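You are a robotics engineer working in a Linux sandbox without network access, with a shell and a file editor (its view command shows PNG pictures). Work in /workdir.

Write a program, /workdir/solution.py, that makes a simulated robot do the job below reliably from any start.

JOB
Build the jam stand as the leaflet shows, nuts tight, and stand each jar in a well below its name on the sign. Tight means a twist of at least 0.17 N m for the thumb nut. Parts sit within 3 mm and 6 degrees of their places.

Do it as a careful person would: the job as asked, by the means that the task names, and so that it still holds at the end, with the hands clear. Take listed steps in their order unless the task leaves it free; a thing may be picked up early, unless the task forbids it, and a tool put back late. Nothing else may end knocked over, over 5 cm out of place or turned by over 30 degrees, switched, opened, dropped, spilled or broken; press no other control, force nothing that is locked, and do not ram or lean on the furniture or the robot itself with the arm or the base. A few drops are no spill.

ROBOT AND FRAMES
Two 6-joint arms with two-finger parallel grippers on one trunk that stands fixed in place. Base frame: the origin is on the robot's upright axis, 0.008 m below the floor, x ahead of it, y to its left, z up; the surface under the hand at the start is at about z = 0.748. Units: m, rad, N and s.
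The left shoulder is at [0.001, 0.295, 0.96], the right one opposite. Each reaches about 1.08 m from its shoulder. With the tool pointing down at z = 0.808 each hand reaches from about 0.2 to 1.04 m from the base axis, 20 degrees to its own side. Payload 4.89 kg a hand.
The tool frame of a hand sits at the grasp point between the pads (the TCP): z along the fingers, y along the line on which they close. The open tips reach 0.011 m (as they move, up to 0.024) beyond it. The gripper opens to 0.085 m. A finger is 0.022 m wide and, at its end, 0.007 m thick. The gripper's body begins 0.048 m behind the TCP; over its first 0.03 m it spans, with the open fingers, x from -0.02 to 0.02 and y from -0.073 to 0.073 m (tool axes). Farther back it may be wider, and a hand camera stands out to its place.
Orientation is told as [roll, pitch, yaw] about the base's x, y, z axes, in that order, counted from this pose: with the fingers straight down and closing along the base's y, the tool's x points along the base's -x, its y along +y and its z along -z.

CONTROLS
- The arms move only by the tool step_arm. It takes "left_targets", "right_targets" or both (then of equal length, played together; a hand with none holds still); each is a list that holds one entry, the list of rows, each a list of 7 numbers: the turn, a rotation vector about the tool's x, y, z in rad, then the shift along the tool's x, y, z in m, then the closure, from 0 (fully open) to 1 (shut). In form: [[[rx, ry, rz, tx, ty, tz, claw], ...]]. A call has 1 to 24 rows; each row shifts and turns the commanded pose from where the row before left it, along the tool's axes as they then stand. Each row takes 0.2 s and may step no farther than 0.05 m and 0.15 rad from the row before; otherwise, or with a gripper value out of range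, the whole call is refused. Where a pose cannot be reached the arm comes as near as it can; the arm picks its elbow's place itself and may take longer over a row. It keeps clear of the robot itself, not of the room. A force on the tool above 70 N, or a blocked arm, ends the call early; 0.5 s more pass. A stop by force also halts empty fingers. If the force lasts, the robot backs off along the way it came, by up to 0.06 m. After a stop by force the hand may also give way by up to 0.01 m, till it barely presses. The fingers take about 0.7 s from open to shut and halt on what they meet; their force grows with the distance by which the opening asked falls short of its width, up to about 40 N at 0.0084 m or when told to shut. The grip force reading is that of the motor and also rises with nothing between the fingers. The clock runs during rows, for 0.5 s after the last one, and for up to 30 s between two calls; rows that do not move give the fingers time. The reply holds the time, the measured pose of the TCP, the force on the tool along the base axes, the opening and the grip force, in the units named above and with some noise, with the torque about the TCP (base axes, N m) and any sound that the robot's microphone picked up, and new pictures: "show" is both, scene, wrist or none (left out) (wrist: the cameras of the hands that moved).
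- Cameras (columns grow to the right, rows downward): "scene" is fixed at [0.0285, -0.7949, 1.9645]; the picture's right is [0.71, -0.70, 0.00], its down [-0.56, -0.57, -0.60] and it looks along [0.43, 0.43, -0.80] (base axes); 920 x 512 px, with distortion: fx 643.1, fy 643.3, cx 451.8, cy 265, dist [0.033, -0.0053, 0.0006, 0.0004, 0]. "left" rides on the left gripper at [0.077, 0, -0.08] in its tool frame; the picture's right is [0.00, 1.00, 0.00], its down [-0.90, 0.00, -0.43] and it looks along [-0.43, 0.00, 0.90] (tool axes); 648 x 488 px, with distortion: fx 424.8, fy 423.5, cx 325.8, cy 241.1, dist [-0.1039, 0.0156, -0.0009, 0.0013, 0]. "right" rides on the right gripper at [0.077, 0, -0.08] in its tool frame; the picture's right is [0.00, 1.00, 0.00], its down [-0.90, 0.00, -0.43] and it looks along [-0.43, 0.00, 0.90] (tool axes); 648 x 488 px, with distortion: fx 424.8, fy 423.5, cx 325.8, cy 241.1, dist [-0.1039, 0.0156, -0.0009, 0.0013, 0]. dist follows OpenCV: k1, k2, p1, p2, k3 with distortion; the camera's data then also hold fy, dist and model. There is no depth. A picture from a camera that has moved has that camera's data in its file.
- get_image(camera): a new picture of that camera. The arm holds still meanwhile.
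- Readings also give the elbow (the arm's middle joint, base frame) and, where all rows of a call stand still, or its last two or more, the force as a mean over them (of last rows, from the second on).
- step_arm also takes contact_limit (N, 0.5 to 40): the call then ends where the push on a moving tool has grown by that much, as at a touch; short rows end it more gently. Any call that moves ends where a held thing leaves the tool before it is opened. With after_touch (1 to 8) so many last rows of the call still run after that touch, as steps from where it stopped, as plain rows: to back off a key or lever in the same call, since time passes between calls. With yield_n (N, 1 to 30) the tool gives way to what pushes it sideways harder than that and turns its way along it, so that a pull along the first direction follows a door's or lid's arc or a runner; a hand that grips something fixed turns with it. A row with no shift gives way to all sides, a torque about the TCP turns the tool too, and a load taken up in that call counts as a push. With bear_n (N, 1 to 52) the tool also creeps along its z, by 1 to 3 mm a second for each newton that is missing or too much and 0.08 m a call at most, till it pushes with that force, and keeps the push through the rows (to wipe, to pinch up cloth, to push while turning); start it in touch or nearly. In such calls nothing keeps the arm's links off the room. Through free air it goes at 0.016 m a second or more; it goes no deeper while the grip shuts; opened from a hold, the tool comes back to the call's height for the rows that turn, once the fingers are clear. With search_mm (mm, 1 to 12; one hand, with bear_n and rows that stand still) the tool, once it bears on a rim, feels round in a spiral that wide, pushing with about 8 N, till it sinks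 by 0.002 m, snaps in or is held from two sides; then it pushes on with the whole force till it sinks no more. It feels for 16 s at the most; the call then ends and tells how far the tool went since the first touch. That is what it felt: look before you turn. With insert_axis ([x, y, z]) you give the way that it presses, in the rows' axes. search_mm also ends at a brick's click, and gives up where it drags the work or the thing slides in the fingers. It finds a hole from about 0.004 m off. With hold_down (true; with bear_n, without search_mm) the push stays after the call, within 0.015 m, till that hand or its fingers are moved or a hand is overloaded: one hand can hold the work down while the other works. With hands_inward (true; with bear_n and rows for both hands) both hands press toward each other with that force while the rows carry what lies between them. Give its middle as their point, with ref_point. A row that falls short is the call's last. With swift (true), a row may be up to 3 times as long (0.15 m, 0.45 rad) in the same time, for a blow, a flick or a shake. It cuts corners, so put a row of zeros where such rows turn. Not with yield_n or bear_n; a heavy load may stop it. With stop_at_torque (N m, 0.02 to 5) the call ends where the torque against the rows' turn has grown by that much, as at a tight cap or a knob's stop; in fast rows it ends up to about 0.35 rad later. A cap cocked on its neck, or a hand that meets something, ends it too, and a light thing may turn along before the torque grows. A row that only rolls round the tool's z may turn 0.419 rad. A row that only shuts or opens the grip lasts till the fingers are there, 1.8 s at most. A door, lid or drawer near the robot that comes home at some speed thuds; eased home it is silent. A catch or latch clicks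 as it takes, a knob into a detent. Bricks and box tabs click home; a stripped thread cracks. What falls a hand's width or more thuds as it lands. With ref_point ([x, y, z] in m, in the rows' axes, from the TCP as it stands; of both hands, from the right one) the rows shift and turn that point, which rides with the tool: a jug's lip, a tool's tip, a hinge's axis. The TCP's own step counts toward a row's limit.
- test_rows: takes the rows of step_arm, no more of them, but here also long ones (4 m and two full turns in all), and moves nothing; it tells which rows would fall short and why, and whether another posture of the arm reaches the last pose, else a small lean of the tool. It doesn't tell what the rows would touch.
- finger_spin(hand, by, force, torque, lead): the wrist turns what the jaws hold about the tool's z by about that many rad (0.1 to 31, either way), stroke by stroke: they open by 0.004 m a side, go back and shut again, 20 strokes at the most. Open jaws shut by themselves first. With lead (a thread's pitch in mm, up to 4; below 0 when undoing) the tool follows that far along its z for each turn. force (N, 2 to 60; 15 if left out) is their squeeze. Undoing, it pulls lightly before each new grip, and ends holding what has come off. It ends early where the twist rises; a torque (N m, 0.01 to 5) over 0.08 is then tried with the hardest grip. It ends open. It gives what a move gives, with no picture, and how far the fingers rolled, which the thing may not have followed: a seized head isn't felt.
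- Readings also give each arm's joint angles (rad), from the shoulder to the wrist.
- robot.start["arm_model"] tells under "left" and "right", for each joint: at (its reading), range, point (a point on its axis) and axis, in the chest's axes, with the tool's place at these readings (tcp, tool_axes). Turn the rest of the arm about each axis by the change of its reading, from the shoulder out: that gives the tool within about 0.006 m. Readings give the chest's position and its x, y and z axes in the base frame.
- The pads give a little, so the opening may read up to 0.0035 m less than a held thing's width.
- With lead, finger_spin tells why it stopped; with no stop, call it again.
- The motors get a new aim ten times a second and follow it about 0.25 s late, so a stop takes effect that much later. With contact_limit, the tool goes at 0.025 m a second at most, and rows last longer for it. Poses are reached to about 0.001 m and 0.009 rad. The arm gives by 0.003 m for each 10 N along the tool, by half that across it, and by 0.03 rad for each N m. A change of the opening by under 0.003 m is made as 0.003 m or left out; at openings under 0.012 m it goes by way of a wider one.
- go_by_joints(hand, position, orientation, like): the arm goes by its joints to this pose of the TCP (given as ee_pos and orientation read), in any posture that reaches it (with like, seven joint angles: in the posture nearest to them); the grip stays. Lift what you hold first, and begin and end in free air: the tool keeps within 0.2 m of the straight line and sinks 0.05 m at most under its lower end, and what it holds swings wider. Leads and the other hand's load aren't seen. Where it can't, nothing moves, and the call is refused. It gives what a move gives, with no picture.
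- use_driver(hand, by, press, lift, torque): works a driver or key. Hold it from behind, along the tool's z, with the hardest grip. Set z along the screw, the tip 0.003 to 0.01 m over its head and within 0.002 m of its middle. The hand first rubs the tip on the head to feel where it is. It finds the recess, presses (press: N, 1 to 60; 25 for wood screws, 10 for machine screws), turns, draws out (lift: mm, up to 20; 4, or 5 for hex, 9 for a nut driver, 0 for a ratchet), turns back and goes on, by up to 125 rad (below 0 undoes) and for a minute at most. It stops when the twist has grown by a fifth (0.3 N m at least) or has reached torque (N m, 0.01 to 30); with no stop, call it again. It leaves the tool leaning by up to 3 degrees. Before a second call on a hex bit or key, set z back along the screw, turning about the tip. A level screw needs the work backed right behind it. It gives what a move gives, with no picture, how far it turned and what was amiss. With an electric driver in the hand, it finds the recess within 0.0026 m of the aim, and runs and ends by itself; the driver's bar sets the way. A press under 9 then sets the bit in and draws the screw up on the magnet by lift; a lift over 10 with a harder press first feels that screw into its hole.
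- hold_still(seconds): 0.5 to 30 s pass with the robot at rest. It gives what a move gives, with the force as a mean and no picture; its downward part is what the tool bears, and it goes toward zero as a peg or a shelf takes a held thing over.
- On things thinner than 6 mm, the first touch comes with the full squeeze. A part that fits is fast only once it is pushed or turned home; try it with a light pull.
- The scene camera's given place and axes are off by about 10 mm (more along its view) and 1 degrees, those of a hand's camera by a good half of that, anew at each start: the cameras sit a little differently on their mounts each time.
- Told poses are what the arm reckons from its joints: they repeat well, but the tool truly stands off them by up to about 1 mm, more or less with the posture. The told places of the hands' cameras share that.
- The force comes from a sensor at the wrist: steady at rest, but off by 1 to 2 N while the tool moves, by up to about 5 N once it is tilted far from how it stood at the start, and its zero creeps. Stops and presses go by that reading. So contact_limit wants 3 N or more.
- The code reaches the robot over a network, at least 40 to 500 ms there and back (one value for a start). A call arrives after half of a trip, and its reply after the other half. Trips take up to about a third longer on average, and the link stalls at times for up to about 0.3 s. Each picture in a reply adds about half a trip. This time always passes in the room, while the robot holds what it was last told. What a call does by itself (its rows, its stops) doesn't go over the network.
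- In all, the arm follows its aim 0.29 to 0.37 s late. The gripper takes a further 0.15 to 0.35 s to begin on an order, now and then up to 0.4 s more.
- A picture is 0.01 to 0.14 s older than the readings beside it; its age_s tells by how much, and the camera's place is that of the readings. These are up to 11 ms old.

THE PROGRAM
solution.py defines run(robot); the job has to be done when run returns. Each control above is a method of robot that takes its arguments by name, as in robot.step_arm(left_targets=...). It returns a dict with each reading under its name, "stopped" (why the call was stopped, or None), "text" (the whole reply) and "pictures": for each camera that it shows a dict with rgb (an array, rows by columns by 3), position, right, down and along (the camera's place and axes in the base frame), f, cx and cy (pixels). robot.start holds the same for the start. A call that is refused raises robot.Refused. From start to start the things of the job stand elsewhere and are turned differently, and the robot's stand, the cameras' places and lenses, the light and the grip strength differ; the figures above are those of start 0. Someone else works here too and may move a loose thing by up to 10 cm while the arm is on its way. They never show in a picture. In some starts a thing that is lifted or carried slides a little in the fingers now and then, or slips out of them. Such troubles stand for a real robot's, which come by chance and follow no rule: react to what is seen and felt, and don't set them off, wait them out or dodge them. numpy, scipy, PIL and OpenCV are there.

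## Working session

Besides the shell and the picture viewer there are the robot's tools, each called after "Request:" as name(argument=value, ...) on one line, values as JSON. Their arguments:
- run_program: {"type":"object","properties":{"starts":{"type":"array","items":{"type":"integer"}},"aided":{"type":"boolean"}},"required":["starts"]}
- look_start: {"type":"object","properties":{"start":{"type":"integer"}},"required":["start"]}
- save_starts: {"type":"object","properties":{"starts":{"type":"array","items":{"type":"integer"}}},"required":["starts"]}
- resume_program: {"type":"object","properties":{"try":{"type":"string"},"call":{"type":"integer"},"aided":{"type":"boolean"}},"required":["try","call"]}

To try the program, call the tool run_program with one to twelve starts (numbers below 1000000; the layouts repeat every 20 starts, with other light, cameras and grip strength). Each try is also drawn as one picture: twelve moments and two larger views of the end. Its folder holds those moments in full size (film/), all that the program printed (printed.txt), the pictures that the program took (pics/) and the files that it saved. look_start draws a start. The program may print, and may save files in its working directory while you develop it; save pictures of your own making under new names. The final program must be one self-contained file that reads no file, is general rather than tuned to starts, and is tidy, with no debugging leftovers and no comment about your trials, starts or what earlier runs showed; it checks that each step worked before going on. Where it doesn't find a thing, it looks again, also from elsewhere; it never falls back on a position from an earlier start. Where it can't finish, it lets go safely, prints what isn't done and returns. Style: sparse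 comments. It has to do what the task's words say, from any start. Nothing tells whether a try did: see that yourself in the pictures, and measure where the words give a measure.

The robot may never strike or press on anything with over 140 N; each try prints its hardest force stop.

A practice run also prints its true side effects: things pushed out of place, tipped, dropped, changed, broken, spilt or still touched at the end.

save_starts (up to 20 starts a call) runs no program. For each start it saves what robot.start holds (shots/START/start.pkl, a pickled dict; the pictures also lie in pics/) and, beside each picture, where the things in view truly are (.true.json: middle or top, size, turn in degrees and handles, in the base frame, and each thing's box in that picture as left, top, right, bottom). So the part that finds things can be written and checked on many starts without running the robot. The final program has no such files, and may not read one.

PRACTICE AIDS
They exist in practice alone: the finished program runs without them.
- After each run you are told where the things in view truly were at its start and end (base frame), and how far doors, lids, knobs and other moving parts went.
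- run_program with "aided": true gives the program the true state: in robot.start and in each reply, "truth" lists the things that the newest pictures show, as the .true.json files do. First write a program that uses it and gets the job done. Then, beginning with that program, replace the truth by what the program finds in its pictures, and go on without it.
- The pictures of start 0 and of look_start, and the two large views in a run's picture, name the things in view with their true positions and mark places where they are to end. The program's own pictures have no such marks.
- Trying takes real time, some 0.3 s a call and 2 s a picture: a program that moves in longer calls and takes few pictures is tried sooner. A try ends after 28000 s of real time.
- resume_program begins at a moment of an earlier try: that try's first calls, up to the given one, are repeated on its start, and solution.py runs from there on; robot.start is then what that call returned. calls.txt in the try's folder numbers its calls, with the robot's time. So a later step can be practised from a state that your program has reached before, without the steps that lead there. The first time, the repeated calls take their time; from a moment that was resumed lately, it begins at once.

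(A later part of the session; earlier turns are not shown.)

View /tmp/m.png

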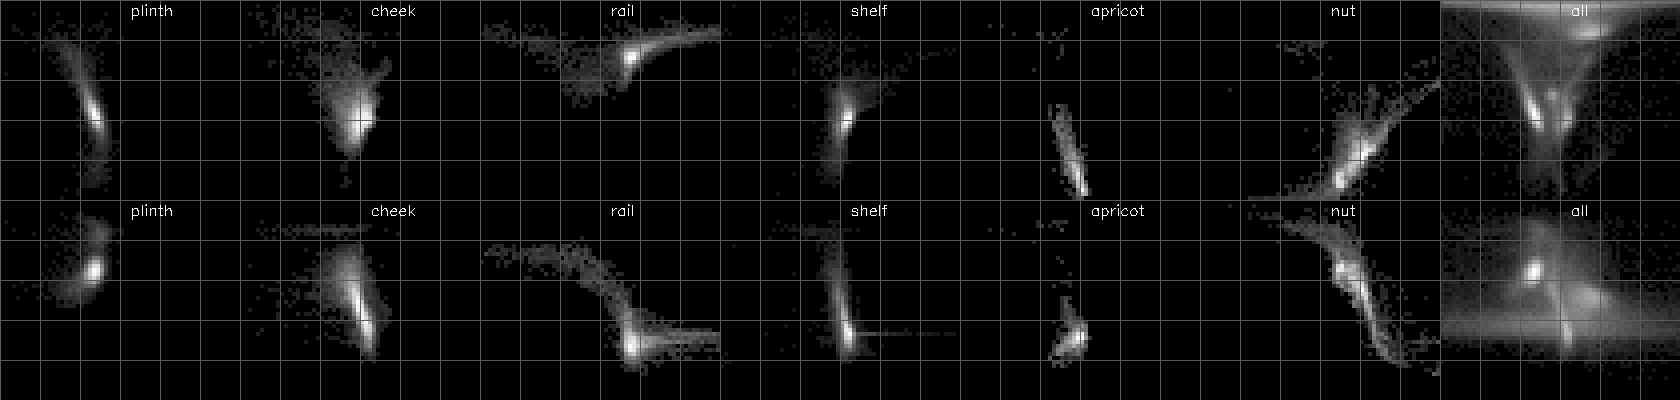

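```bash
cd /workdir && ls -la . src dev runs | head -100 && cat src/a_geom.py src/b_shapes.py
```

```text
.:
total 40
drwxr-xr-x  8 agent agent 4096 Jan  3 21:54 .
drwxr-xr-x 22 root  root  4096 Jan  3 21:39 ..
drwxr-xr-x  2 agent agent 4096 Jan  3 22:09 dev
drwxr-xr-x  2 agent agent 4096 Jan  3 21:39 pics
drwxr-xr-x 21 agent agent 4096 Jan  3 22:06 runs
drwxr-xr-x 22 agent agent 4096 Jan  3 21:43 shots
-rw-r--r--  1 agent agent 4703 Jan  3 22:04 solution.py
drwxr-xr-x  2 agent agent 4096 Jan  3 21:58 src
drwxr-xr-x  3 agent agent 4096 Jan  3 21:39 start0

dev:
total 48
drwxr-xr-x 2 agent agent 4096 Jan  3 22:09 .
drwxr-xr-x 8 agent agent 4096 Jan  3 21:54 ..
-rw-r--r-- 1 agent agent 1783 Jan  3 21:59 bot1.py
-rw-r--r-- 1 agent agent 2858 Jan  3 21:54 collect.py
-rw-r--r-- 1 agent agent 1951 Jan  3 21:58 common.py
-rw-r--r-- 1 agent agent 2140 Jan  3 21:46 lib0.py
-rw-r--r-- 1 agent agent  804 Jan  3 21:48 mont.py
-rw-r--r-- 1 agent agent 1471 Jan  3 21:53 rect.py
-rw-r--r-- 1 agent agent 1568 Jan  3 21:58 t1.py
-rw-r--r-- 1 agent agent  677 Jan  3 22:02 t2.py
-rw-r--r-- 1 agent agent 3190 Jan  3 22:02 t3.py
-rw-r--r-- 1 agent agent 2075 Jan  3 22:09 t4.py

runs:
total 84
drwxr-xr-x 21 agent agent 4096 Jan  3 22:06 .
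drwxr-xr-x  8 agent agent 4096 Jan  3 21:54 ..
drwxr-xr-x  3 agent agent 4096 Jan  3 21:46 002_start4
drwxr-xr-x  4 agent agent 4096 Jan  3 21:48 003_start0
drwxr-xr-x  4 agent agent 4096 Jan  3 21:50 004_start0
drwxr-xr-x  4 agent agent 4096 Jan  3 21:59 005_start0
drwxr-xr-x  4 agent agent 4096 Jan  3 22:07 005_start2
drwxr-xr-x  4 agent agent 4096 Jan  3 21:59 005_start4
drwxr-xr-x  4 agent agent 4096 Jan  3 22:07 005_start6
drwxr-xr-x  4 agent agent 4096 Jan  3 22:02 006_start4
drwxr-xr-x  4 agent agent 4096 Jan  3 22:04 007_start1
drwxr-xr-x  4 agent agent 4096 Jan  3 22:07 008_start1
drwxr-xr-x  4 agent agent 4096 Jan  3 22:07 008_start10
drwxr-xr-x  4 agent agent 4096 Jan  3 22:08 008_start13
drwxr-xr-x  4 agent agent 4096 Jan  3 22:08 008_start14
drwxr-xr-x  4 agent agent 4096 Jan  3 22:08 008_start17
drwxr-xr-x  4 agent agent 4096 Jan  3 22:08 008_start19
drwxr-xr-x  4 agent agent 4096 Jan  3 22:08 008_start22
drwxr-xr-x  4 agent agent 4096 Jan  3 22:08 008_start24
drwxr-xr-x  4 agent agent 4096 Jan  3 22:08 008_start26
drwxr-xr-x  4 agent agent 4096 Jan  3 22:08 008_start9

src:
total 36
drwxr-xr-x 2 agent agent  4096 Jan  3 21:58 .
drwxr-xr-x 8 agent agent  4096 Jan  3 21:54 ..
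-rw-r--r-- 1 agent agent  1963 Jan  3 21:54 a_geom.py
-rw-r--r-- 1 agent agent  8356 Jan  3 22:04 b_shapes.py
-rw-r--r-- 1 agent agent 11877 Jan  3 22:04 c_vision.py
"""Builds the jam stand in the leaflet's order and stands the jars below their names."""
import itertools

import cv2
import numpy as np
from scipy import ndimage
from scipy.spatial.transform import Rotation

MM = 0.001
DEG = np.pi / 180
UP = np.array([0.0, 0.0, 1.0])
HANDS = ("left", "right")


# ---------------------------------------------------------------- poses

def pose(position=(0, 0, 0), turn=(0, 0, 0)):
    """A 4 x 4 pose from a position and a rotation vector or matrix."""
    T = np.eye(4)
    turn = np.asarray(turn, float)
    T[:3, :3] = turn if turn.ndim == 2 else cv2.Rodrigues(turn)[0]
    T[:3, 3] = position
    return T


def inverse(T):
    return pose(-T[:3, :3].T @ T[:3, 3], T[:3, :3].T)


def apply(T, points):
    return np.asarray(points, float) @ T[:3, :3].T + T[:3, 3]


def shifted(T, by):
    return pose(T[:3, 3] + by, T[:3, :3])


def yawed(angle):
    return pose(turn=(0, 0, angle))


def pitched(angle):
    return pose(turn=(0, angle, 0))


def turn_of(T):
    return Rotation.from_matrix(T[:3, :3]).as_rotvec()


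def yaw_of(T):
    return np.arctan2(T[1, 0], T[0, 0])


def wrap(angle):
    return (angle + np.pi) % (2 * np.pi) - np.pi


def norm(v):
    return np.linalg.norm(v, axis=-1)


def unit(v):
    return v / np.maximum(norm(v), 1e-12)[..., None]


def swing(a, b):
    """The smallest rotation vector that takes direction a to direction b."""
    axis = np.cross(a, b)
    return unit(axis) * np.arctan2(norm(axis), a @ b)


TOOL_DOWN = pose(turn=np.diag([-1.0, 1.0, -1.0]))
CAMERA_MOUNT = pose((0.077, 0, -0.08), np.array([[0, 1, 0], [-0.9028, 0, -0.43], [-0.43, 0, 0.9028]]).T)


def viewpoint(target, distance, heading, slant):
    """The tool pose whose camera sees the target along a heading, slanted from the vertical."""
    T = yawed(heading) @ pitched(25.5 * DEG - slant) @ TOOL_DOWN
    camera = T @ CAMERA_MOUNT
    return shifted(T, np.asarray(target) - distance * camera[:3, 2] - camera[:3, 3])


# ---------------------------------------------------------------- shapes of the parts (mm)

SPAN = 130.0                    # from the stand's middle to each cheek
SLOT = (90.6, 6.7, 12.0)        # half length, half width, depth
STEPS = (50.0, 100.0)           # heights of a cheek's two treads
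STUDS = (-55.0, 21.0)
STUD = (3.0, 22.0)              # radius, length
RISERS = (-14.0, 62.0)
NOTCH = (76.0, 4.6, 15.0)       # a cheek's notches: from its middle, half width, depth
HALVING = (6.7, 12.0)           # the notches of rail and sign: half width, depth
WELLS = (81.0, 27.0, -27.0, -81.0)
WELL = (22.1, 8.0)              # radius, depth
HOLE = 3.6
NUT = (12.4, 16.0, 3.25)         # radius, height, bore radius
JAR = (21.5, 48.0)              # radius, height
JAMS = ("strawberry", "apricot", "gooseberry", "blackberry")


class Shape:
    """A solid made of boxes and upright cylinders, with points along its edges."""

    def __init__(self, colour):
        self.colour = colour
        self.boxes, self.drums, self.rims, self.flanks = [], [], [], []

    def line(self, a, b, face1, face2, width1, width2, hollow=False):
        a, b = np.asarray(a, float), np.asarray(b, float)
        length = norm(b - a)
        count = int(max(2, min(length / 3, 6 + length / 12)))
        for t in np.linspace(2.5, length - 2.5, count):
            self.rims.append([*(a + t * unit(b - a)), *unit(b - a), *face1, *face2, width1, width2, hollow])

    def plate(self, cuts, lows, highs, thickness):
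        """A plate in the x-z plane, made of upright strips side by side."""
        strips = list(zip(cuts, cuts[1:], lows, highs))
        self.boxes += [[(x0, -thickness / 2, lo), (x1, thickness / 2, hi)] for x0, x1, lo, hi in strips]
        outline = [(x, 0, lo) for x0, x1, lo, _ in strips for x in (x0, x1)]
        outline += [(x, 0, hi) for x0, x1, _, hi in strips[::-1] for x in (x1, x0)]
        corners = np.array([p for p in outline if outline.count(p) == 1], float)
        sides = np.roll(corners, -1, 0) - corners
        y = np.array([0.0, 1.0, 0.0])
        faces = np.cross(y, unit(sides))
        for i, p in enumerate(corners):
            for out in (y, -y):
                start = p + out * thickness / 2
                self.line(start, start + sides[i], out, faces[i], min(highs) - min(lows), thickness)
            self.line(p - y * thickness / 2, p + y * thickness / 2, faces[i - 1], faces[i],
                      norm(sides[i - 1]), norm(sides[i]), hollow=sides[i] @ faces[i - 1] > 0)
        return self

    def circle(self, x, y, z, radius, top_width, wall_height, count, inward=False, under=False):
        for angle in (np.arange(count) + 0.5) * 2 * np.pi / count:
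            out = np.array([np.cos(angle), np.sin(angle), 0])
            self.rims.append([*((x, y, z) + radius * out), *np.cross(UP, out), *(-UP if under else UP),
                              *(-out if inward else out), top_width, wall_height, False])
        return self

    def drum(self, x, y, radius, low, high, outline=()):
        self.drums.append((x, y, radius, low, high))
        self.flanks += [(x, y, z, radius) for z in outline]
        return self

    def finish(self):
        self.boxes = np.array(self.boxes, float).reshape(-1, 2, 3) * MM
        self.drums = np.array(self.drums, float).reshape(-1, 5) * MM
        self.flanks = np.array(self.flanks, float).reshape(-1, 4) * MM
        self.rims = np.array(self.rims, float)
        self.rims[:, [0, 1, 2, 12, 13]] *= MM
        self.high = self.rims[:, :3].max(0)
        self.low = self.high * (-1, -1, 0)
        self.middle = (self.low + self.high) / 2
        self.radius = norm(self.high - self.middle)
        self.round = len(self.boxes) == 0
        return self

    def distance(self, points):
        """Signed distance of points, given in the shape's frame, from its surface."""
        result = np.full(points.shape[:-1], np.inf)
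        for low, high in self.boxes:
            q = np.maximum(low - points, points - high)
            result = np.minimum(result, norm(np.maximum(q, 0)) + np.minimum(q.max(-1), 0))
        for x, y, radius, low, high in self.drums:
            q = np.stack([norm(points[..., :2] - (x, y)) - radius,
                          np.maximum(low - points[..., 2], points[..., 2] - high)], -1)
            result = np.minimum(result, norm(np.maximum(q, 0)) + np.minimum(q.max(-1), 0))
        return result

    def hides(self, eye, points, margin):
        """Which of the points lie behind the shape, grown by a margin, as seen from the eye."""
        rays = points - eye + 1e-12
        hidden = boxes_hide(self.boxes, eye, rays, margin)
        for x, y, radius, low, high in self.drums:
            off = eye[:2] - (x, y)
            a, b = (rays[:, :2] ** 2).sum(1), rays[:, :2] @ off
            square = b * b - a * (off @ off - (radius + margin) ** 2)
            root = np.sqrt(np.maximum(square, 0))
            ends = (np.array([[low - margin], [high + margin]]) - eye[2]) / rays[:, 2]
            enter = np.maximum((-b - root) / a, ends.min(0))
            leave = np.minimum((-b + root) / a, ends.max(0))
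            hidden |= (square > 0) & (enter < np.minimum(leave, 1)) & (leave > 0)
        return hidden


def boxes_hide(boxes, eye, rays, margin):
    hidden = np.zeros(len(rays), bool)
    for low, high in boxes:
        a, b = (low - margin - eye) / rays, (high + margin - eye) / rays
        enter, leave = np.minimum(a, b).max(1), np.maximum(a, b).min(1)
        hidden |= (enter < np.minimum(leave, 1)) & (leave > 0)
    return hidden


def make_shapes():
    """Each frame lies in the middle of the underside. The plinth's and a cheek's x run from front to back;
    the x of rail, shelf and sign runs along them, and the sign's names face its +y."""
    plinth = Shape("walnut").plate((-100, 100), (0,), (20,), 320)
    length, width, depth = SLOT
    for y, s in itertools.product((-SPAN, SPAN), (-1, 1)):
        plinth.line((-length, y + s * width, 20), (length, y + s * width, 20), UP, (0, -s, 0), 20, 1000)
        plinth.line((s * length, y - width, 20), (s * length, y + width, 20), UP, (-s, 0, 0), 10, 1000)

    at, half, depth = NOTCH
    cheek = Shape("beech").plate(
        (-90, -at - half, -at + half, *RISERS, at - half, at + half, 90), (0,) * 7,
        (STEPS[0], STEPS[0] - depth, STEPS[0], STEPS[1], 135, 135 - depth, 135), 12)
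    for x, z in zip(STUDS, STEPS):
        cheek.drum(x, 0, STUD[0], z, z + STUD[1])

    half, depth = HALVING
    cuts = (-144, -SPAN - half, -SPAN + half, SPAN - half, SPAN + half, 144)
    rail = Shape("pine").plate(cuts, (0, depth, 0, depth, 0), (26,) * 5, 8)
    sign = Shape("blue").plate(cuts, (0, depth, 0, depth, 0), (85,) * 5, 8)

    shelf = Shape("beech").plate((-150, 150), (0,), (14,), 58)
    for x in WELLS:
        shelf.circle(x, 0, 14, WELL[0], 7, 1000, 24, inward=True)
    for x in (-SPAN, SPAN):
        shelf.circle(x, 0, 14, HOLE, 15, 1000, 12, inward=True)

    radius, height, bore = NUT
    nut = Shape("brass").drum(0, 0, radius, 0, height, outline=(6, 8.5, 11, 13.5))
    nut.circle(0, 0, height, radius, 9, height, 28).circle(0, 0, height, bore, 9, 1000, 12, inward=True)
    nut.circle(0, 0, 4.8, radius, 9, height, 12, under=True)

    shapes = dict(plinth=plinth, cheek=cheek, rail=rail, sign=sign, shelf=shelf, nut=nut)
    radius, height = JAR
    for jam in JAMS:
        jar = Shape(jam).drum(0, 0, radius, 0, height, outline=(4, 7, 28, 30, 41, 43, 45))
        jar.circle(0, 0, height - 0.3, radius - 0.5, 40, 10, 36)
        shapes[jam] = jar.circle(0, 0, 1, radius - 0.5, 40, 8, 16, under=True)
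    shapes["cheek rack"] = Shape("pine").plate((-60, 60), (0,), (21,), 92)
    shapes["sign rack"] = Shape("pine").plate((-60, 60), (0,), (14,), 74)
    return {kind: shape.finish() for kind, shape in shapes.items()}


SHAPES = make_shapes()


class Part:
    def __init__(self, kind, T):
        self.kind, self.shape, self.T = kind, SHAPES[kind], T

    @property
    def middle(self):
        return apply(self.T, self.shape.middle)

    def distance(self, points):
        return self.shape.distance(apply(inverse(self.T), points))


def tip_reach(opening):
    """How far the finger tips stand beyond the TCP; the fingers swing on links as they close."""
    return np.sqrt(0.0571 ** 2 - (opening / 2 - 0.005) ** 2) - 0.0327
```

```bash
cd /workdir && cat src/c_vision.py && cat dev/common.py dev/t1.py
```

```text
# ---------------------------------------------------------------- pictures

class View:
    """A hand camera's picture with the pose it was taken from."""

    def __init__(self, picture, hand, opening, correction):
        self.hand = hand
        self.rgb = np.asarray(picture["rgb"])
        self.size = np.array(self.rgb.shape[1::-1])
        self.focal = np.array([picture["f"], picture.get("fy", picture["f"])])
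        self.centre = np.array([picture["cx"], picture["cy"]])
        self.dist = np.asarray(picture.get("dist", np.zeros(5)), float)
        axes = np.array([picture["right"], picture["down"], picture["along"]]).T
        self.told = pose(picture["position"], Rotation.from_matrix(axes).as_matrix())
        self.T = self.told @ correction
        self.smooth = cv2.GaussianBlur(self.rgb.astype(np.float32), (0, 0), 0.6)
        self.free = self.mask_fingers(opening, inverse(CAMERA_MOUNT @ correction))

    @property
    def eye(self):
        return self.T[:3, 3]

    def pixels(self, local):
        depth = np.maximum(local[..., 2], 1e-4)
        x, y = np.clip(local[..., 0] / depth, -1.5, 1.5), np.clip(local[..., 1] / depth, -1.5, 1.5)
        k1, k2, p1, p2, k3 = self.dist
        r2 = x * x + y * y
        gain = 1 + r2 * (k1 + r2 * (k2 + r2 * k3))
        bent = np.stack([x * gain + 2 * p1 * x * y + p2 * (r2 + 2 * x * x),
                         y * gain + 2 * p2 * x * y + p1 * (r2 + 2 * y * y)], -1)
        return bent * self.focal + self.centre

    def project(self, points):
        return self.pixels(apply(inverse(self.T), points))

    def mask_fingers(self, opening, from_tool):
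        """1 where the picture shows the room, 0 on the hand's own fingers and on the border."""
        free = np.zeros(self.rgb.shape[:2], np.uint8)
        free[3:-3, 3:-3] = 1
        half, tip = opening / 2, tip_reach(opening) - 0.0015
        pieces = (((0, 0), (0.0075, 0), (0, 0.038), (0.0075, 0.038)),
                  ((0.007, 0.005), (0.015, 0.005), (0.004, 0.038), (0.018, 0.038)),
                  ((0, 0.038), (0.019, 0.036), (0.04, 0.044), (0.04, 0.07), (-0.4 * half, 0.07)))
        for side, piece in itertools.product((-1, 1), pieces):
            corners = [(x, side * (half + out), tip - back) for out, back in piece for x in (-0.0115, 0.0115)]
            outline = cv2.convexHull(self.pixels(apply(from_tool, corners)).round().astype(np.int32))
            cv2.fillConvexPoly(free, outline, 0)
        near = cv2.erode(free, np.ones((61, 61), np.uint8), borderValue=1) == 0
        near[:self.size[1] // 2] = False
        grey = (self.smooth.max(2) < 60) & (np.ptp(self.smooth, axis=2) < 12)
        free[near & (cv2.morphologyEx(grey.astype(np.uint8), cv2.MORPH_OPEN, np.ones((7, 7))) > 0)] = 0
        return cv2.erode(free, np.ones((7, 7), np.uint8))


def sample(image, pixels, method=cv2.INTER_LINEAR):
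    """The image's values at an array of pixel places; zero outside it."""
    flat = pixels.astype(np.float32).reshape(len(pixels), -1, 2)
    return cv2.remap(image, flat, None, method).reshape(pixels.shape[:-1] + image.shape[2:])


class Edges:
    """The points of a part's edges that one view shows, and the picture's contrast across each."""

    STEP = 0.5

    def __init__(self, part, view, scene, reach):
        self.part, self.view = part, view
        shape = part.shape
        eye = apply(inverse(part.T), view.eye)
        rims = shape.rims
        toward = eye - rims[:, :3]
        scale = view.focal[0] / (toward ** 2).sum(1)
        wide1 = (toward * rims[:, 6:9]).sum(1) * rims[:, 12] * scale
        wide2 = (toward * rims[:, 9:12]).sum(1) * rims[:, 13] * scale
        outline = ((wide1 > 0) != (wide2 > 0)) & (rims[:, 14] == 0)
        keep = outline | (np.minimum(wide1, wide2) > 4)
        points, along, outline = rims[keep, :3], rims[keep, 3:6], outline[keep]
        outward = rims[keep, 6:9] + rims[keep, 9:12]
        self.index = np.flatnonzero(keep)
        for side in (-1, 1):
            out = side * unit(np.cross(UP, eye - shape.flanks[:, :3]))
            points = np.vstack([points, shape.flanks[:, :3] + shape.flanks[:, 3:] * out])
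            along, outward = np.vstack([along, 0 * out + UP]), np.vstack([outward, out])
            outline = np.r_[outline, np.ones(len(out), bool)]
            self.index = np.r_[self.index, -1 - np.arange(len(out))]
        world = apply(part.T, points)
        at = view.project(world)
        keep = ((at > 4) & (at < view.size - 5)).all(1)
        if keep.any():
            keep &= (sample(view.free, at, cv2.INTER_NEAREST) > 0) & ~shape.hides(eye, points, -0.0008 if shape.round else -0.0002)
            short = world + 0.004 * unit(view.eye - world)
            for other in scene:
                if other is not part and may_hide(other, part, view.eye):
                    back = inverse(other.T)
                    keep &= ~other.shape.hides(apply(back, view.eye), apply(back, short), 0.0007)
        self.count = int(keep.sum())
        if not self.count:
            return
        self.index = self.index[keep]
        self.points, self.outline, self.at, world = points[keep], outline[keep], at[keep], world[keep]
        turn = part.T[:3, :3].T * 1e-4
        tangent = unit(view.project(world + along[keep] @ turn) - self.at)
        self.normal = tangent[:, ::-1] * (1, -1)
        lean = view.project(world + outward[keep] @ turn) - self.at
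        self.normal *= np.where((lean * self.normal).sum(1) < 0, -1, 1)[:, None]
        self.slope = np.stack([((view.project(world + 1e-4 * axis) - self.at) * self.normal).sum(1) / 1e-4
                               for axis in np.eye(3)], 1)
        half = int(np.ceil(min(60, 3 + reach * np.median(norm(self.slope))) / self.STEP)) + 2
        offsets = np.arange(-half, half + 1) * self.STEP
        line = self.at[:, None] + offsets[:, None] * self.normal[:, None]
        profile = sum(sample(view.smooth, line + t * tangent[:, None]) for t in (-1.5, 0, 1.5)) / 3
        rise = norm(profile[:, 4:] - profile[:, :-4]) / np.sqrt(profile.mean((1, 2)) + 20)[:, None]
        free = sample(view.free, line, cv2.INTER_NEAREST)
        self.contrast = rise * free[:, 4:] * free[:, :-4]
        self.offsets, self.line = offsets[2:-2], line[:, 2:-2]

    def shift(self):
        """How far each point has moved across its edge, in pixels, since the contrast was read."""
        return ((self.view.project(apply(self.part.T, self.points)) - self.at) * self.normal).sum(1)

    def match(self, spread):
        """For each point the way to the picture's edge, in pixels, and how clear that edge is (0 to 1)."""
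        c, shift = self.contrast, self.shift()
        peak = (c[:, 1:-1] >= c[:, :-2]) & (c[:, 1:-1] > c[:, 2:]) & (c[:, :-2] > 0) & (c[:, 2:] > 0)
        clear = c[:, 1:-1] ** 2 / (c[:, 1:-1] ** 2 + 1.0) * peak
        near = np.exp(-0.5 * ((self.offsets[1:-1] - shift[:, None]) / spread) ** 2)
        i, k = np.arange(self.count), (clear * near).argmax(1)
        before, top, after = c[i, k], c[i, k + 1], c[i, k + 2]
        fine = 0.5 * (after - before) / np.maximum(2 * top - before - after, 1e-6)
        return self.offsets[k + 1] + np.clip(fine, -0.5, 0.5) * self.STEP - shift, clear[i, k]


def may_hide(other, part, eye):
    a, b = other.middle - eye, part.middle - eye
    if norm(a) - other.shape.radius > norm(b) + part.shape.radius:
        return False
    cones = sum(np.arcsin(min(1, p.shape.radius / norm(d))) for p, d in ((other, a), (part, b)))
    return np.arccos(np.clip(unit(a) @ unit(b), -1, 1)) < cones


class Freedom:
    """Parts or views that a fit may move as one, with the expected size of the move (mm, degrees).
    Without a frame, each member moves in its own."""

    def __init__(self, members, shift, turn, frame=None):
        self.members, self.frame = list(members), frame
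        self.sigma = np.r_[np.broadcast_to(shift, 3) * MM, np.broadcast_to(turn, 3) * DEG]
        self.spent = np.zeros(6)

    def effect(self, edges):
        """Pixels by which the edge points move for one sigma of each of the six moves."""
        for member, sign in ((edges.part, 1), (edges.view, -1)):
            if member in self.members:
                F = member.T if self.frame is None else self.frame
                lever = apply(edges.part.T, edges.points) - F[:3, 3]
                return sign * np.c_[edges.slope @ F[:3, :3], np.cross(lever, edges.slope) @ F[:3, :3]] * self.sigma
        return None

    def move(self, sigmas):
        self.spent += sigmas
        D = pose(*(sigmas * self.sigma).reshape(2, 3))
        for member in self.members:
            member.T = member.T @ D if self.frame is None else self.frame @ D @ inverse(self.frame) @ member.T


def read_edges(parts, views, scene, reach):
    found = (Edges(part, view, scene, reach) for part in parts for view in views)
    return [edges for edges in found if edges.count >= 4]


def fit(parts, views, freedoms, scene, rounds=(1.5, 0.5)):
    """Moves the freedoms till the parts' edges lie on those in the views. Rounds give the errors expected, in mm."""
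    size = 6 * len(freedoms)
    for error in rounds:
        groups = read_edges(parts, views, scene, 2.5 * error * MM)
        for share in (1, 0.6, 0.3):
            H, g = np.eye(size), -np.concatenate([f.spent for f in freedoms])
            for edges in groups:
                spread = 1.0 + share * error * MM * np.median(norm(edges.slope))
                miss, clear = edges.match(spread)
                weight = clear / (1 + (miss / (0.5 * spread)) ** 2) ** 2 / spread
                effects = [(i, f.effect(edges)) for i, f in enumerate(freedoms)]
                effects = [(i, J) for i, J in effects if J is not None]
                if effects:
                    J = np.hstack([J for _, J in effects])
                    index = np.concatenate([np.arange(6 * i, 6 * i + 6) for i, _ in effects])
                    H[np.ix_(index, index)] += J.T @ (J * weight[:, None])
                    g[index] += J.T @ (weight * miss)
            for freedom, step in zip(freedoms, np.linalg.solve(H, g).reshape(-1, 6)):
                freedom.move(step)


def search(parts, views, freedom, scene, reach):
    """A wide search for the move of one freedom that lays most edge points on edges; reach in mm."""
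    groups = read_edges(parts, views, scene, reach * MM)
    if not groups:
        return
    rng = np.random.default_rng(0)
    effects = [freedom.effect(edges) / Edges.STEP for edges in groups]
    J = np.vstack(effects) * Edges.STEP
    moves = np.vstack([np.zeros(6), rng.normal(size=(1500, 6))])
    for blur in (3.0, 2.0, 1.5, 1.0, 0.7):
        score = -0.002 * len(J) * (moves ** 2).sum(1)
        for edges, effect in zip(groups, effects):
            table = ndimage.gaussian_filter1d(likelihood(edges), blur / Edges.STEP, axis=1, mode="constant")
            table = np.pad(table * np.hypot(1, blur / 1.5), ((0, 0), (1, 1)))
            index = np.clip((moves @ effect.T + table.shape[1] / 2).astype(int), 0, table.shape[1] - 1)
            score += table[np.arange(edges.count), index].sum(1)
        best = moves[np.argsort(-score)[:30]]
        scatter = np.linalg.cholesky(np.linalg.inv(J.T @ J / len(J) / (0.8 * blur) ** 2 + 3 * np.eye(6)))
        moves = np.vstack([best, np.repeat(best, 25, 0) + rng.normal(size=(750, 6)) @ scatter.T])
    freedom.move(best[0])


def likelihood(edges):
    return edges.contrast ** 2 / (edges.contrast ** 2 + 2.0)


def agreement(part, views, scene):
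    """The share of the part's outline that lies on edges in the views, and the number of points seen."""
    hits, count = 0.0, 0
    for edges in read_edges([part], views, scene, 0):
        miss, clear = edges.match(1.5)
        hits += ((np.abs(miss) < 1.5) & (clear > 0.25) & edges.outline).sum()
        count += edges.outline.sum()
    return hits / max(count, 1), count
import pickle,glob,sys,time,json
for f in ['a_geom','b_shapes','c_vision']+[x for x in ['d_find'] if glob.glob(f'/workdir/src/{x}.py')]: exec(compile(open(f'/workdir/src/{f}.py').read(),f'src/{f}.py','exec'))
np.set_printoptions(suppress=True,linewidth=200,precision=2)
def truth_parts(things):
    out={}
    for t in things:
        n=t['name']; k={'stand plinth':'plinth','stepped cheek':'cheek','cross rail':'rail','jam sign':'sign','jar shelf':'shelf','thumb nut':'nut'}.get(n,n.split()[0])
        y=t['yaw']+{'plinth':90,'cheek':90,'sign':180,'rail':180}.get(k,0)
        c=np.array(t['centre'])-[0,0,t['size'][2]/2]
        out[(k,tuple(np.round(t['centre'],3)))]=Part(k,pose(c,(0,0,y*DEG)))
    return list(out.values())
def draw(view,parts,scene=None,sc=1):
    im=cv2.resize(view.rgb[:,:,::-1],None,fx=sc,fy=sc,interpolation=cv2.INTER_CUBIC)
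    m=cv2.resize(view.free,None,fx=sc,fy=sc); cs,_=cv2.findContours(m,cv2.RETR_LIST,cv2.CHAIN_APPROX_NONE); cv2.drawContours(im,cs,-1,(255,255,0),1)
    for e in read_edges(parts,[view],scene or parts,0):
        miss,clear=e.match(1.5)
        for p,m,c in zip(e.at,miss,clear):
            cv2.circle(im,tuple(((p+0.5)*sc*16-8).round().astype(int).tolist()),20,(0,255,0) if abs(m)<1 and c>0.25 else (255,0,255),-1,cv2.LINE_AA,4)
    return im[::-1,::-1].copy()
def sheet(ims,cols,name='/tmp/m.png',sc=1):
    ims=list(ims)
    while len(ims)%cols: ims.append(ims[0]*0)
    im=np.vstack([np.hstack(ims[i:i+cols]) for i in range(0,len(ims),cols)])
    cv2.imwrite(name,cv2.resize(im,None,fx=sc,fy=sc,interpolation=cv2.INTER_AREA))
def load_survey(run):
    d=pickle.load(open(f'{run}/log.pkl','rb'))
    things=list(d['start']['truth'])
    for l in d['log']: things+=l['own'].get('truth',[])
    views=[View(l['pic'],l['hand'],l['read'][l['hand']+'_opening'],np.eye(4)) for l in d['log']]
    for v,l in zip(views,d['log']): v.tag=l['tag']; v.read=l['read']
    return views,truth_parts(things),d
exec(open('dev/common.py').read())
def calib(views,parts):
    for v in views:
        search(parts,[v],Freedom([v],4,0.5),parts,15)
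        fit(parts,[v],[Freedom([v],3,0.5)],parts,(1.5,))
    for h in HANDS:
        vs=[v for v in views if v.hand==h]
        c=np.median([np.r_[(inverse(v.told)@v.T)[:3,3],turn_of(inverse(v.told)@v.T)] for v in vs],0)
        for v in vs: v.T=v.told@pose(c[:3],c[3:])
    fr=lambda:[Freedom([p],3,(0.02,0.02,2)) for p in parts]
    fit(parts,views,[Freedom([v for v in views if v.hand==h],5,1) for h in HANDS]+fr(),parts,(2,1,0.5))
    for v in views: v.free=v.mask_fingers(0.085,inverse(CAMERA_MOUNT@inverse(v.told)@v.T))
    print('agree rigid',[round(agreement(p,views,parts)[0],2) for p in parts])
    vf=[Freedom([v],0.5,0.06) for v in views]
    fit(parts,views,[Freedom([v for v in views if v.hand==h],5,1) for h in HANDS]+fr()+vf,parts,(0.7,0.3))
    return vf
if __name__=='__main__':
  for run in sys.argv[1:]:
    t=time.time()
    views,parts,d=load_survey(run); T0=[p.T.copy() for p in parts]
    vf=calib(views,parts)
    print(run,time.time()-t)
    for h in HANDS:
        c=np.array([np.r_[(inverse(v.told)@v.T)[:3,3]/MM,turn_of(inverse(v.told)@v.T)/DEG] for v in views if v.hand==h]); print(h,c.mean(0),c.std(0))
    for p,T in zip(parts,T0): print(p.kind,(p.T[:3,3]-T[:3,3])/MM,round(p.T[2,3],4),'%.2f %d'%agreement(p,views,parts),end=' | ')
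    print()
    pickle.dump(([v.T for v in views],[(p.kind,p.T) for p in parts]),open(run+'/cal.pkl','wb'))
  sheet([draw(views[i],parts,sc=1.5) for i in (8,13,18,20)],2)
```

```bash
cd /workdir && cat dev/bot1.py solution.py dev/t4.py dev/mont.py
```

```text
def ik(h,T):
    s=1 if h=='left' else -1
    z=T[:3,2]; w=T[:3,3]-0.242*z-np.array([0.06,s*0.42,0.96])
    a=np.arctan2(w[1],w[0])+s*np.arcsin(0.134/norm(w[:2]))
    e=np.array([np.cos(a),np.sin(a),0]); n=np.cross(UP,e); u=unit(np.cross(z,n))
    w4=w-0.1*u
    return np.hypot(w4@e,w4[2])
class Bot:
    def __init__(s,r):
        s.r=r; s.last=r.start; s.cmd={h:s.pose(h) for h in HANDS}; s.claw={h:0 for h in HANDS}; s.log=[]
    def pose(s,h): return pose(s.last[h+'_ee_pos'],Rotation.from_euler('xyz',s.last[h+'_orientation']).as_matrix())@TOOL_DOWN
    def rows(s,h,T,step=0.045):
        A=s.cmd[h]; rv=turn_of(inverse(A)@T); d=T[:3,3]-A[:3,3]
        n=int(max(1,np.ceil(norm(d)/step),np.ceil(norm(rv)/0.14))); out=[]; P=A
        for f in list(np.arange(1,n)/n)+[1-0.3/n,1,1]:
            Q=shifted(A@pose(turn=rv*f),d*f); D=inverse(P)@Q; P=Q
            out.append([*map(float,turn_of(D)),*map(float,D[:3,3]),s.claw[h]])
        s.cmd[h]=T
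        return out
    def move(s,goals,step=0.045,**kw):
        rows={h:s.rows(h,T,step) for h,T in goals.items()}
        n=max(map(len,rows.values()))
        for h in rows: rows[h]+=[[0]*6+[s.claw[h]]]*(n-len(rows[h]))
        for i in range(0,n,24):
            s.last=s.r.step_arm(**{h+'_targets':[r[i:i+24]] for h,r in rows.items()},**kw)
            if s.last['stopped']: print('STOP',s.last['stopped']); break
        for h,T in goals.items():
            e=s.pose(h)[:3,3]-T[:3,3]

            if norm(e)>0.003 or s.last['stopped']: s.cmd[h]=s.pose(h); print(s.last['text'][:200], s.last['text'][-400:])
    def snap(s,h,tag):
        r=s.r.get_image(camera=h); s.log.append(dict(tag=tag,hand=h,pic=r['pictures'][h],read={k:v for k,v in s.last.items() if k!='pictures'},own={k:v for k,v in r.items() if k!='pictures'}))
"""Builds the jam stand in the leaflet's order and stands the jars below their names."""
import itertools

import cv2
import numpy as np
from scipy import ndimage
from scipy.spatial.transform import Rotation

MM = 0.001
DEG = np.pi / 180
UP = np.array([0.0, 0.0, 1.0])
HANDS = ("left", "right")


# ---------------------------------------------------------------- poses

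def pose(position=(0, 0, 0), turn=(0, 0, 0)):
    """A 4 x 4 pose from a position and a rotation vector or matrix."""
    T = np.eye(4)
    turn = np.asarray(turn, float)
    T[:3, :3] = turn if turn.ndim == 2 else cv2.Rodrigues(turn)[0]
    T[:3, 3] = position
    return T


def inverse(T):
    return pose(-T[:3, :3].T @ T[:3, 3], T[:3, :3].T)


def apply(T, points):
    return np.asarray(points, float) @ T[:3, :3].T + T[:3, 3]


def shifted(T, by):
    return pose(T[:3, 3] + by, T[:3, :3])


def yawed(angle):
    return pose(turn=(0, 0, angle))


def pitched(angle):
    return pose(turn=(0, angle, 0))


def turn_of(T):
    return Rotation.from_matrix(T[:3, :3]).as_rotvec()


def yaw_of(T):
    return np.arctan2(T[1, 0], T[0, 0])


def wrap(angle):
    return (angle + np.pi) % (2 * np.pi) - np.pi


def norm(v):
    return np.linalg.norm(v, axis=-1)


def unit(v):
    return v / np.maximum(norm(v), 1e-12)[..., None]


def swing(a, b):
    """The smallest rotation vector that takes direction a to direction b."""
    axis = np.cross(a, b)
    return unit(axis) * np.arctan2(norm(axis), a @ b)


TOOL_DOWN = pose(turn=np.diag([-1.0, 1.0, -1.0]))
CAMERA_MOUNT = pose((0.077, 0, -0.08), np.array([[0, 1, 0], [-0.9028, 0, -0.43], [-0.43, 0, 0.9028]]).T)


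def viewpoint(target, distance, heading, slant):
    """The tool pose whose camera sees the target along a heading, slanted from the vertical."""
    T = yawed(heading) @ pitched(25.5 * DEG - slant) @ TOOL_DOWN
    camera = T @ CAMERA_MOUNT
    return shifted(T, np.asarray(target) - distance * camera[:3, 2] - camera[:3, 3])

def ik(h,T):
    s=1 if h=='left' else -1
    z=T[:3,2]; w=T[:3,3]-0.242*z-np.array([0.06,s*0.42,0.96])
    a=np.arctan2(w[1],w[0])+s*np.arcsin(0.134/norm(w[:2]))
    e=np.array([np.cos(a),np.sin(a),0]); n=np.cross(UP,e); u=unit(np.cross(z,n))
    w4=w-0.1*u
    return np.hypot(w4@e,w4[2])
class Bot:
    def __init__(s,r):
        s.r=r; s.last=r.start; s.cmd={h:s.pose(h) for h in HANDS}; s.claw={h:0 for h in HANDS}; s.log=[]
    def pose(s,h): return pose(s.last[h+'_ee_pos'],Rotation.from_euler('xyz',s.last[h+'_orientation']).as_matrix())@TOOL_DOWN
    def rows(s,h,T,step=0.045):
        A=s.cmd[h]; rv=turn_of(inverse(A)@T); d=T[:3,3]-A[:3,3]
        n=int(max(1,np.ceil(norm(d)/step),np.ceil(norm(rv)/0.14))); out=[]; P=A
        for f in list(np.arange(1,n)/n)+[1-0.3/n,1,1]:
            Q=shifted(A@pose(turn=rv*f),d*f); D=inverse(P)@Q; P=Q
            out.append([*map(float,turn_of(D)),*map(float,D[:3,3]),s.claw[h]])
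        s.cmd[h]=T
        return out
    def move(s,goals,step=0.045,**kw):
        rows={h:s.rows(h,T,step) for h,T in goals.items()}
        n=max(map(len,rows.values()))
        for h in rows: rows[h]+=[[0]*6+[s.claw[h]]]*(n-len(rows[h]))
        for i in range(0,n,24):
            s.last=s.r.step_arm(**{h+'_targets':[r[i:i+24]] for h,r in rows.items()},**kw)
            if s.last['stopped']: print('STOP',s.last['stopped']); break
        for h,T in goals.items():
            e=s.pose(h)[:3,3]-T[:3,3]

            if norm(e)>0.003 or s.last['stopped']: s.cmd[h]=s.pose(h); print(s.last['text'][:200], s.last['text'][-400:])
    def snap(s,h,tag):
        r=s.r.get_image(camera=h); s.log.append(dict(tag=tag,hand=h,pic=r['pictures'][h],read={k:v for k,v in s.last.items() if k!='pictures'},own={k:v for k,v in r.items() if k!='pictures'}))
def run(robot):
    import pickle
    b=Bot(robot)
    for x,yl,yr,hd,sl in ((0.66,0.05,-0.52,0,14),(0.66,0.3,-0.3,0,14),(0.66,0.52,-0.05,0,14),(0.87,0.5,-0.05,20,28),(0.87,0.28,-0.28,0,28),(0.87,0.05,-0.5,-20,28)):
        b.move({'left':viewpoint((x,yl,0.74),0.52,hd*DEG,sl*DEG),'right':viewpoint((x,yr,0.74),0.52,hd*DEG,sl*DEG)})
        for h in HANDS: b.snap(h,'survey')
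    c=np.array([t for l in b.log for t in l['own']['truth'] if t['name']=='stand plinth'][0]['centre'])
    park={h:pose((0.45,s*0.6,1.1))@TOOL_DOWN for h,s in zip(HANDS,(1,-1))}
    b.move(park)
    for h,s in zip(HANDS,(1,-1)):
        for hd,sl,d in ((-115,25,0.34),(-60,45,0.36),(0,40,0.34),(50,22,0.33)):
            T=viewpoint(c+[-0.02,s*0.10,0],d,s*hd*DEG,sl*DEG)
            while ik(h,T)>0.805: T=shifted(T,[-0.01,s*0.003,0])
            b.move({h:T}); b.snap(h,'close')
        b.move({h:park[h]})
    pickle.dump(dict(log=b.log,start=robot.start),open('log.pkl','wb'))
exec(open('dev/common.py').read())
def skin(sh,n=300):
    rng=np.random.default_rng(0); P=rng.uniform(sh.low,sh.high,(n*10,3)); d=sh.distance(P); return P[d<-0.0028][:n]
def white(views):
    px=np.vstack([v.smooth[::6,::6][v.free[::6,::6]>0] for v in views]); 
    px=np.vstack([(lambda p:p[(p[:,2]>np.percentile(p[:,2],80))&(p.max(1)<250)])(v.smooth[::6,::6][v.free[::6,::6]>0]) for v in views])
    return np.median(px/px[:,1:2],0)
D={}
for run in sorted(glob.glob('runs/00[58]_start*')):
    views,_,_=load_survey(run); Ts,ps=pickle.load(open(run+'/cal.pkl','rb')); parts=[Part(k,T) for k,T in ps]
    W={h:white([v for v in views if v.hand==h and v.tag=='survey']) for h in HANDS}
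    print(run[-7:],W['left'],W['right'],np.std([white([v])/W[v.hand] for v in views],0),end=' | ')
    for v,T in zip(views,Ts):
        v.T=T; im=v.smooth/W[v.hand]; lev=np.percentile(im.min(2)[v.free>0],92); im=(im/lev).astype('f4')
        for p in parts:
            P=apply(p.T,skin(p.shape,60)); at=v.project(P); ok=sample(v.free,at,0)>0
            for o in parts:
                if o is not p and may_hide(o,p,v.eye): ok&=~o.shape.hides(apply(inverse(o.T),v.eye),apply(inverse(o.T),P),0.003)
            if p.kind in JAMS: ok&=P[:,2]>p.T[2,3]+0.036
            D.setdefault(p.kind,[]).append(sample(im,at)[ok])
        D.setdefault('all',[]).append(im[::24,::24][v.free[::24,::24]>0])
pickle.dump(D,open('/tmp/col.pkl','wb'))
ims=[];ims2=[]
for k,l in D.items():
    c=np.vstack(l); hsv=cv2.cvtColor(c[None],cv2.COLOR_RGB2HSV)[0]; h=(hsv[:,0]+180)%360-180
    print('\n',k,'H',np.percentile(h,[2,10,50,90,98]).round(),'S',np.percentile(hsv[:,1],[2,10,50,90,98]),'V',np.percentile(hsv[:,2],[2,10,50,90,98]),end='')
    if k in('plinth','cheek','rail','shelf','nut','apricot','all'):
        for a,r,L in((hsv[:,1],1,ims),(hsv[:,2],1.5,ims2)):
            H=np.histogram2d(a,h,(50,60),((0,r),(0,60)))[0]; im=cv2.resize((255*(H/H.max())**0.35).astype('u1'),(240,200),interpolation=0); im[:,::40]=90; im[::40]=90; cv2.putText(im,k,(130,15),0,0.5,255); L.append(im)
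sheet(ims+ims2,7)
import sys,cv2,numpy as np
# mont.py out cols scale rot files...
out,cols,sc,rot=sys.argv[1],int(sys.argv[2]),float(sys.argv[3]),int(sys.argv[4])
ims=[]
for f in sys.argv[5:]:
    im=cv2.imread(f)
    if rot and 'scene' not in f: im=im[::-1,::-1].copy()
    im=cv2.resize(im,None,fx=sc,fy=sc,interpolation=cv2.INTER_CUBIC if sc>1 else cv2.INTER_AREA)
    cv2.putText(im,f.split('/')[-1][:-4] if len(set(x.split('/')[1] for x in sys.argv[5:]))==1 else f.split('/')[1]+' '+f.split('/')[-1][:-4],(3,14),0,0.5,(0,255,255),1)
    ims.append(im)
h=max(i.shape[0] for i in ims);w=max(i.shape[1] for i in ims)
ims=[cv2.copyMakeBorder(i,0,h-i.shape[0],0,w-i.shape[1],0) for i in ims]
while len(ims)%cols: ims.append(ims[0]*0)
cv2.imwrite(out,np.vstack([np.hstack(ims[i:i+cols]) for i in range(0,len(ims),cols)]))
```

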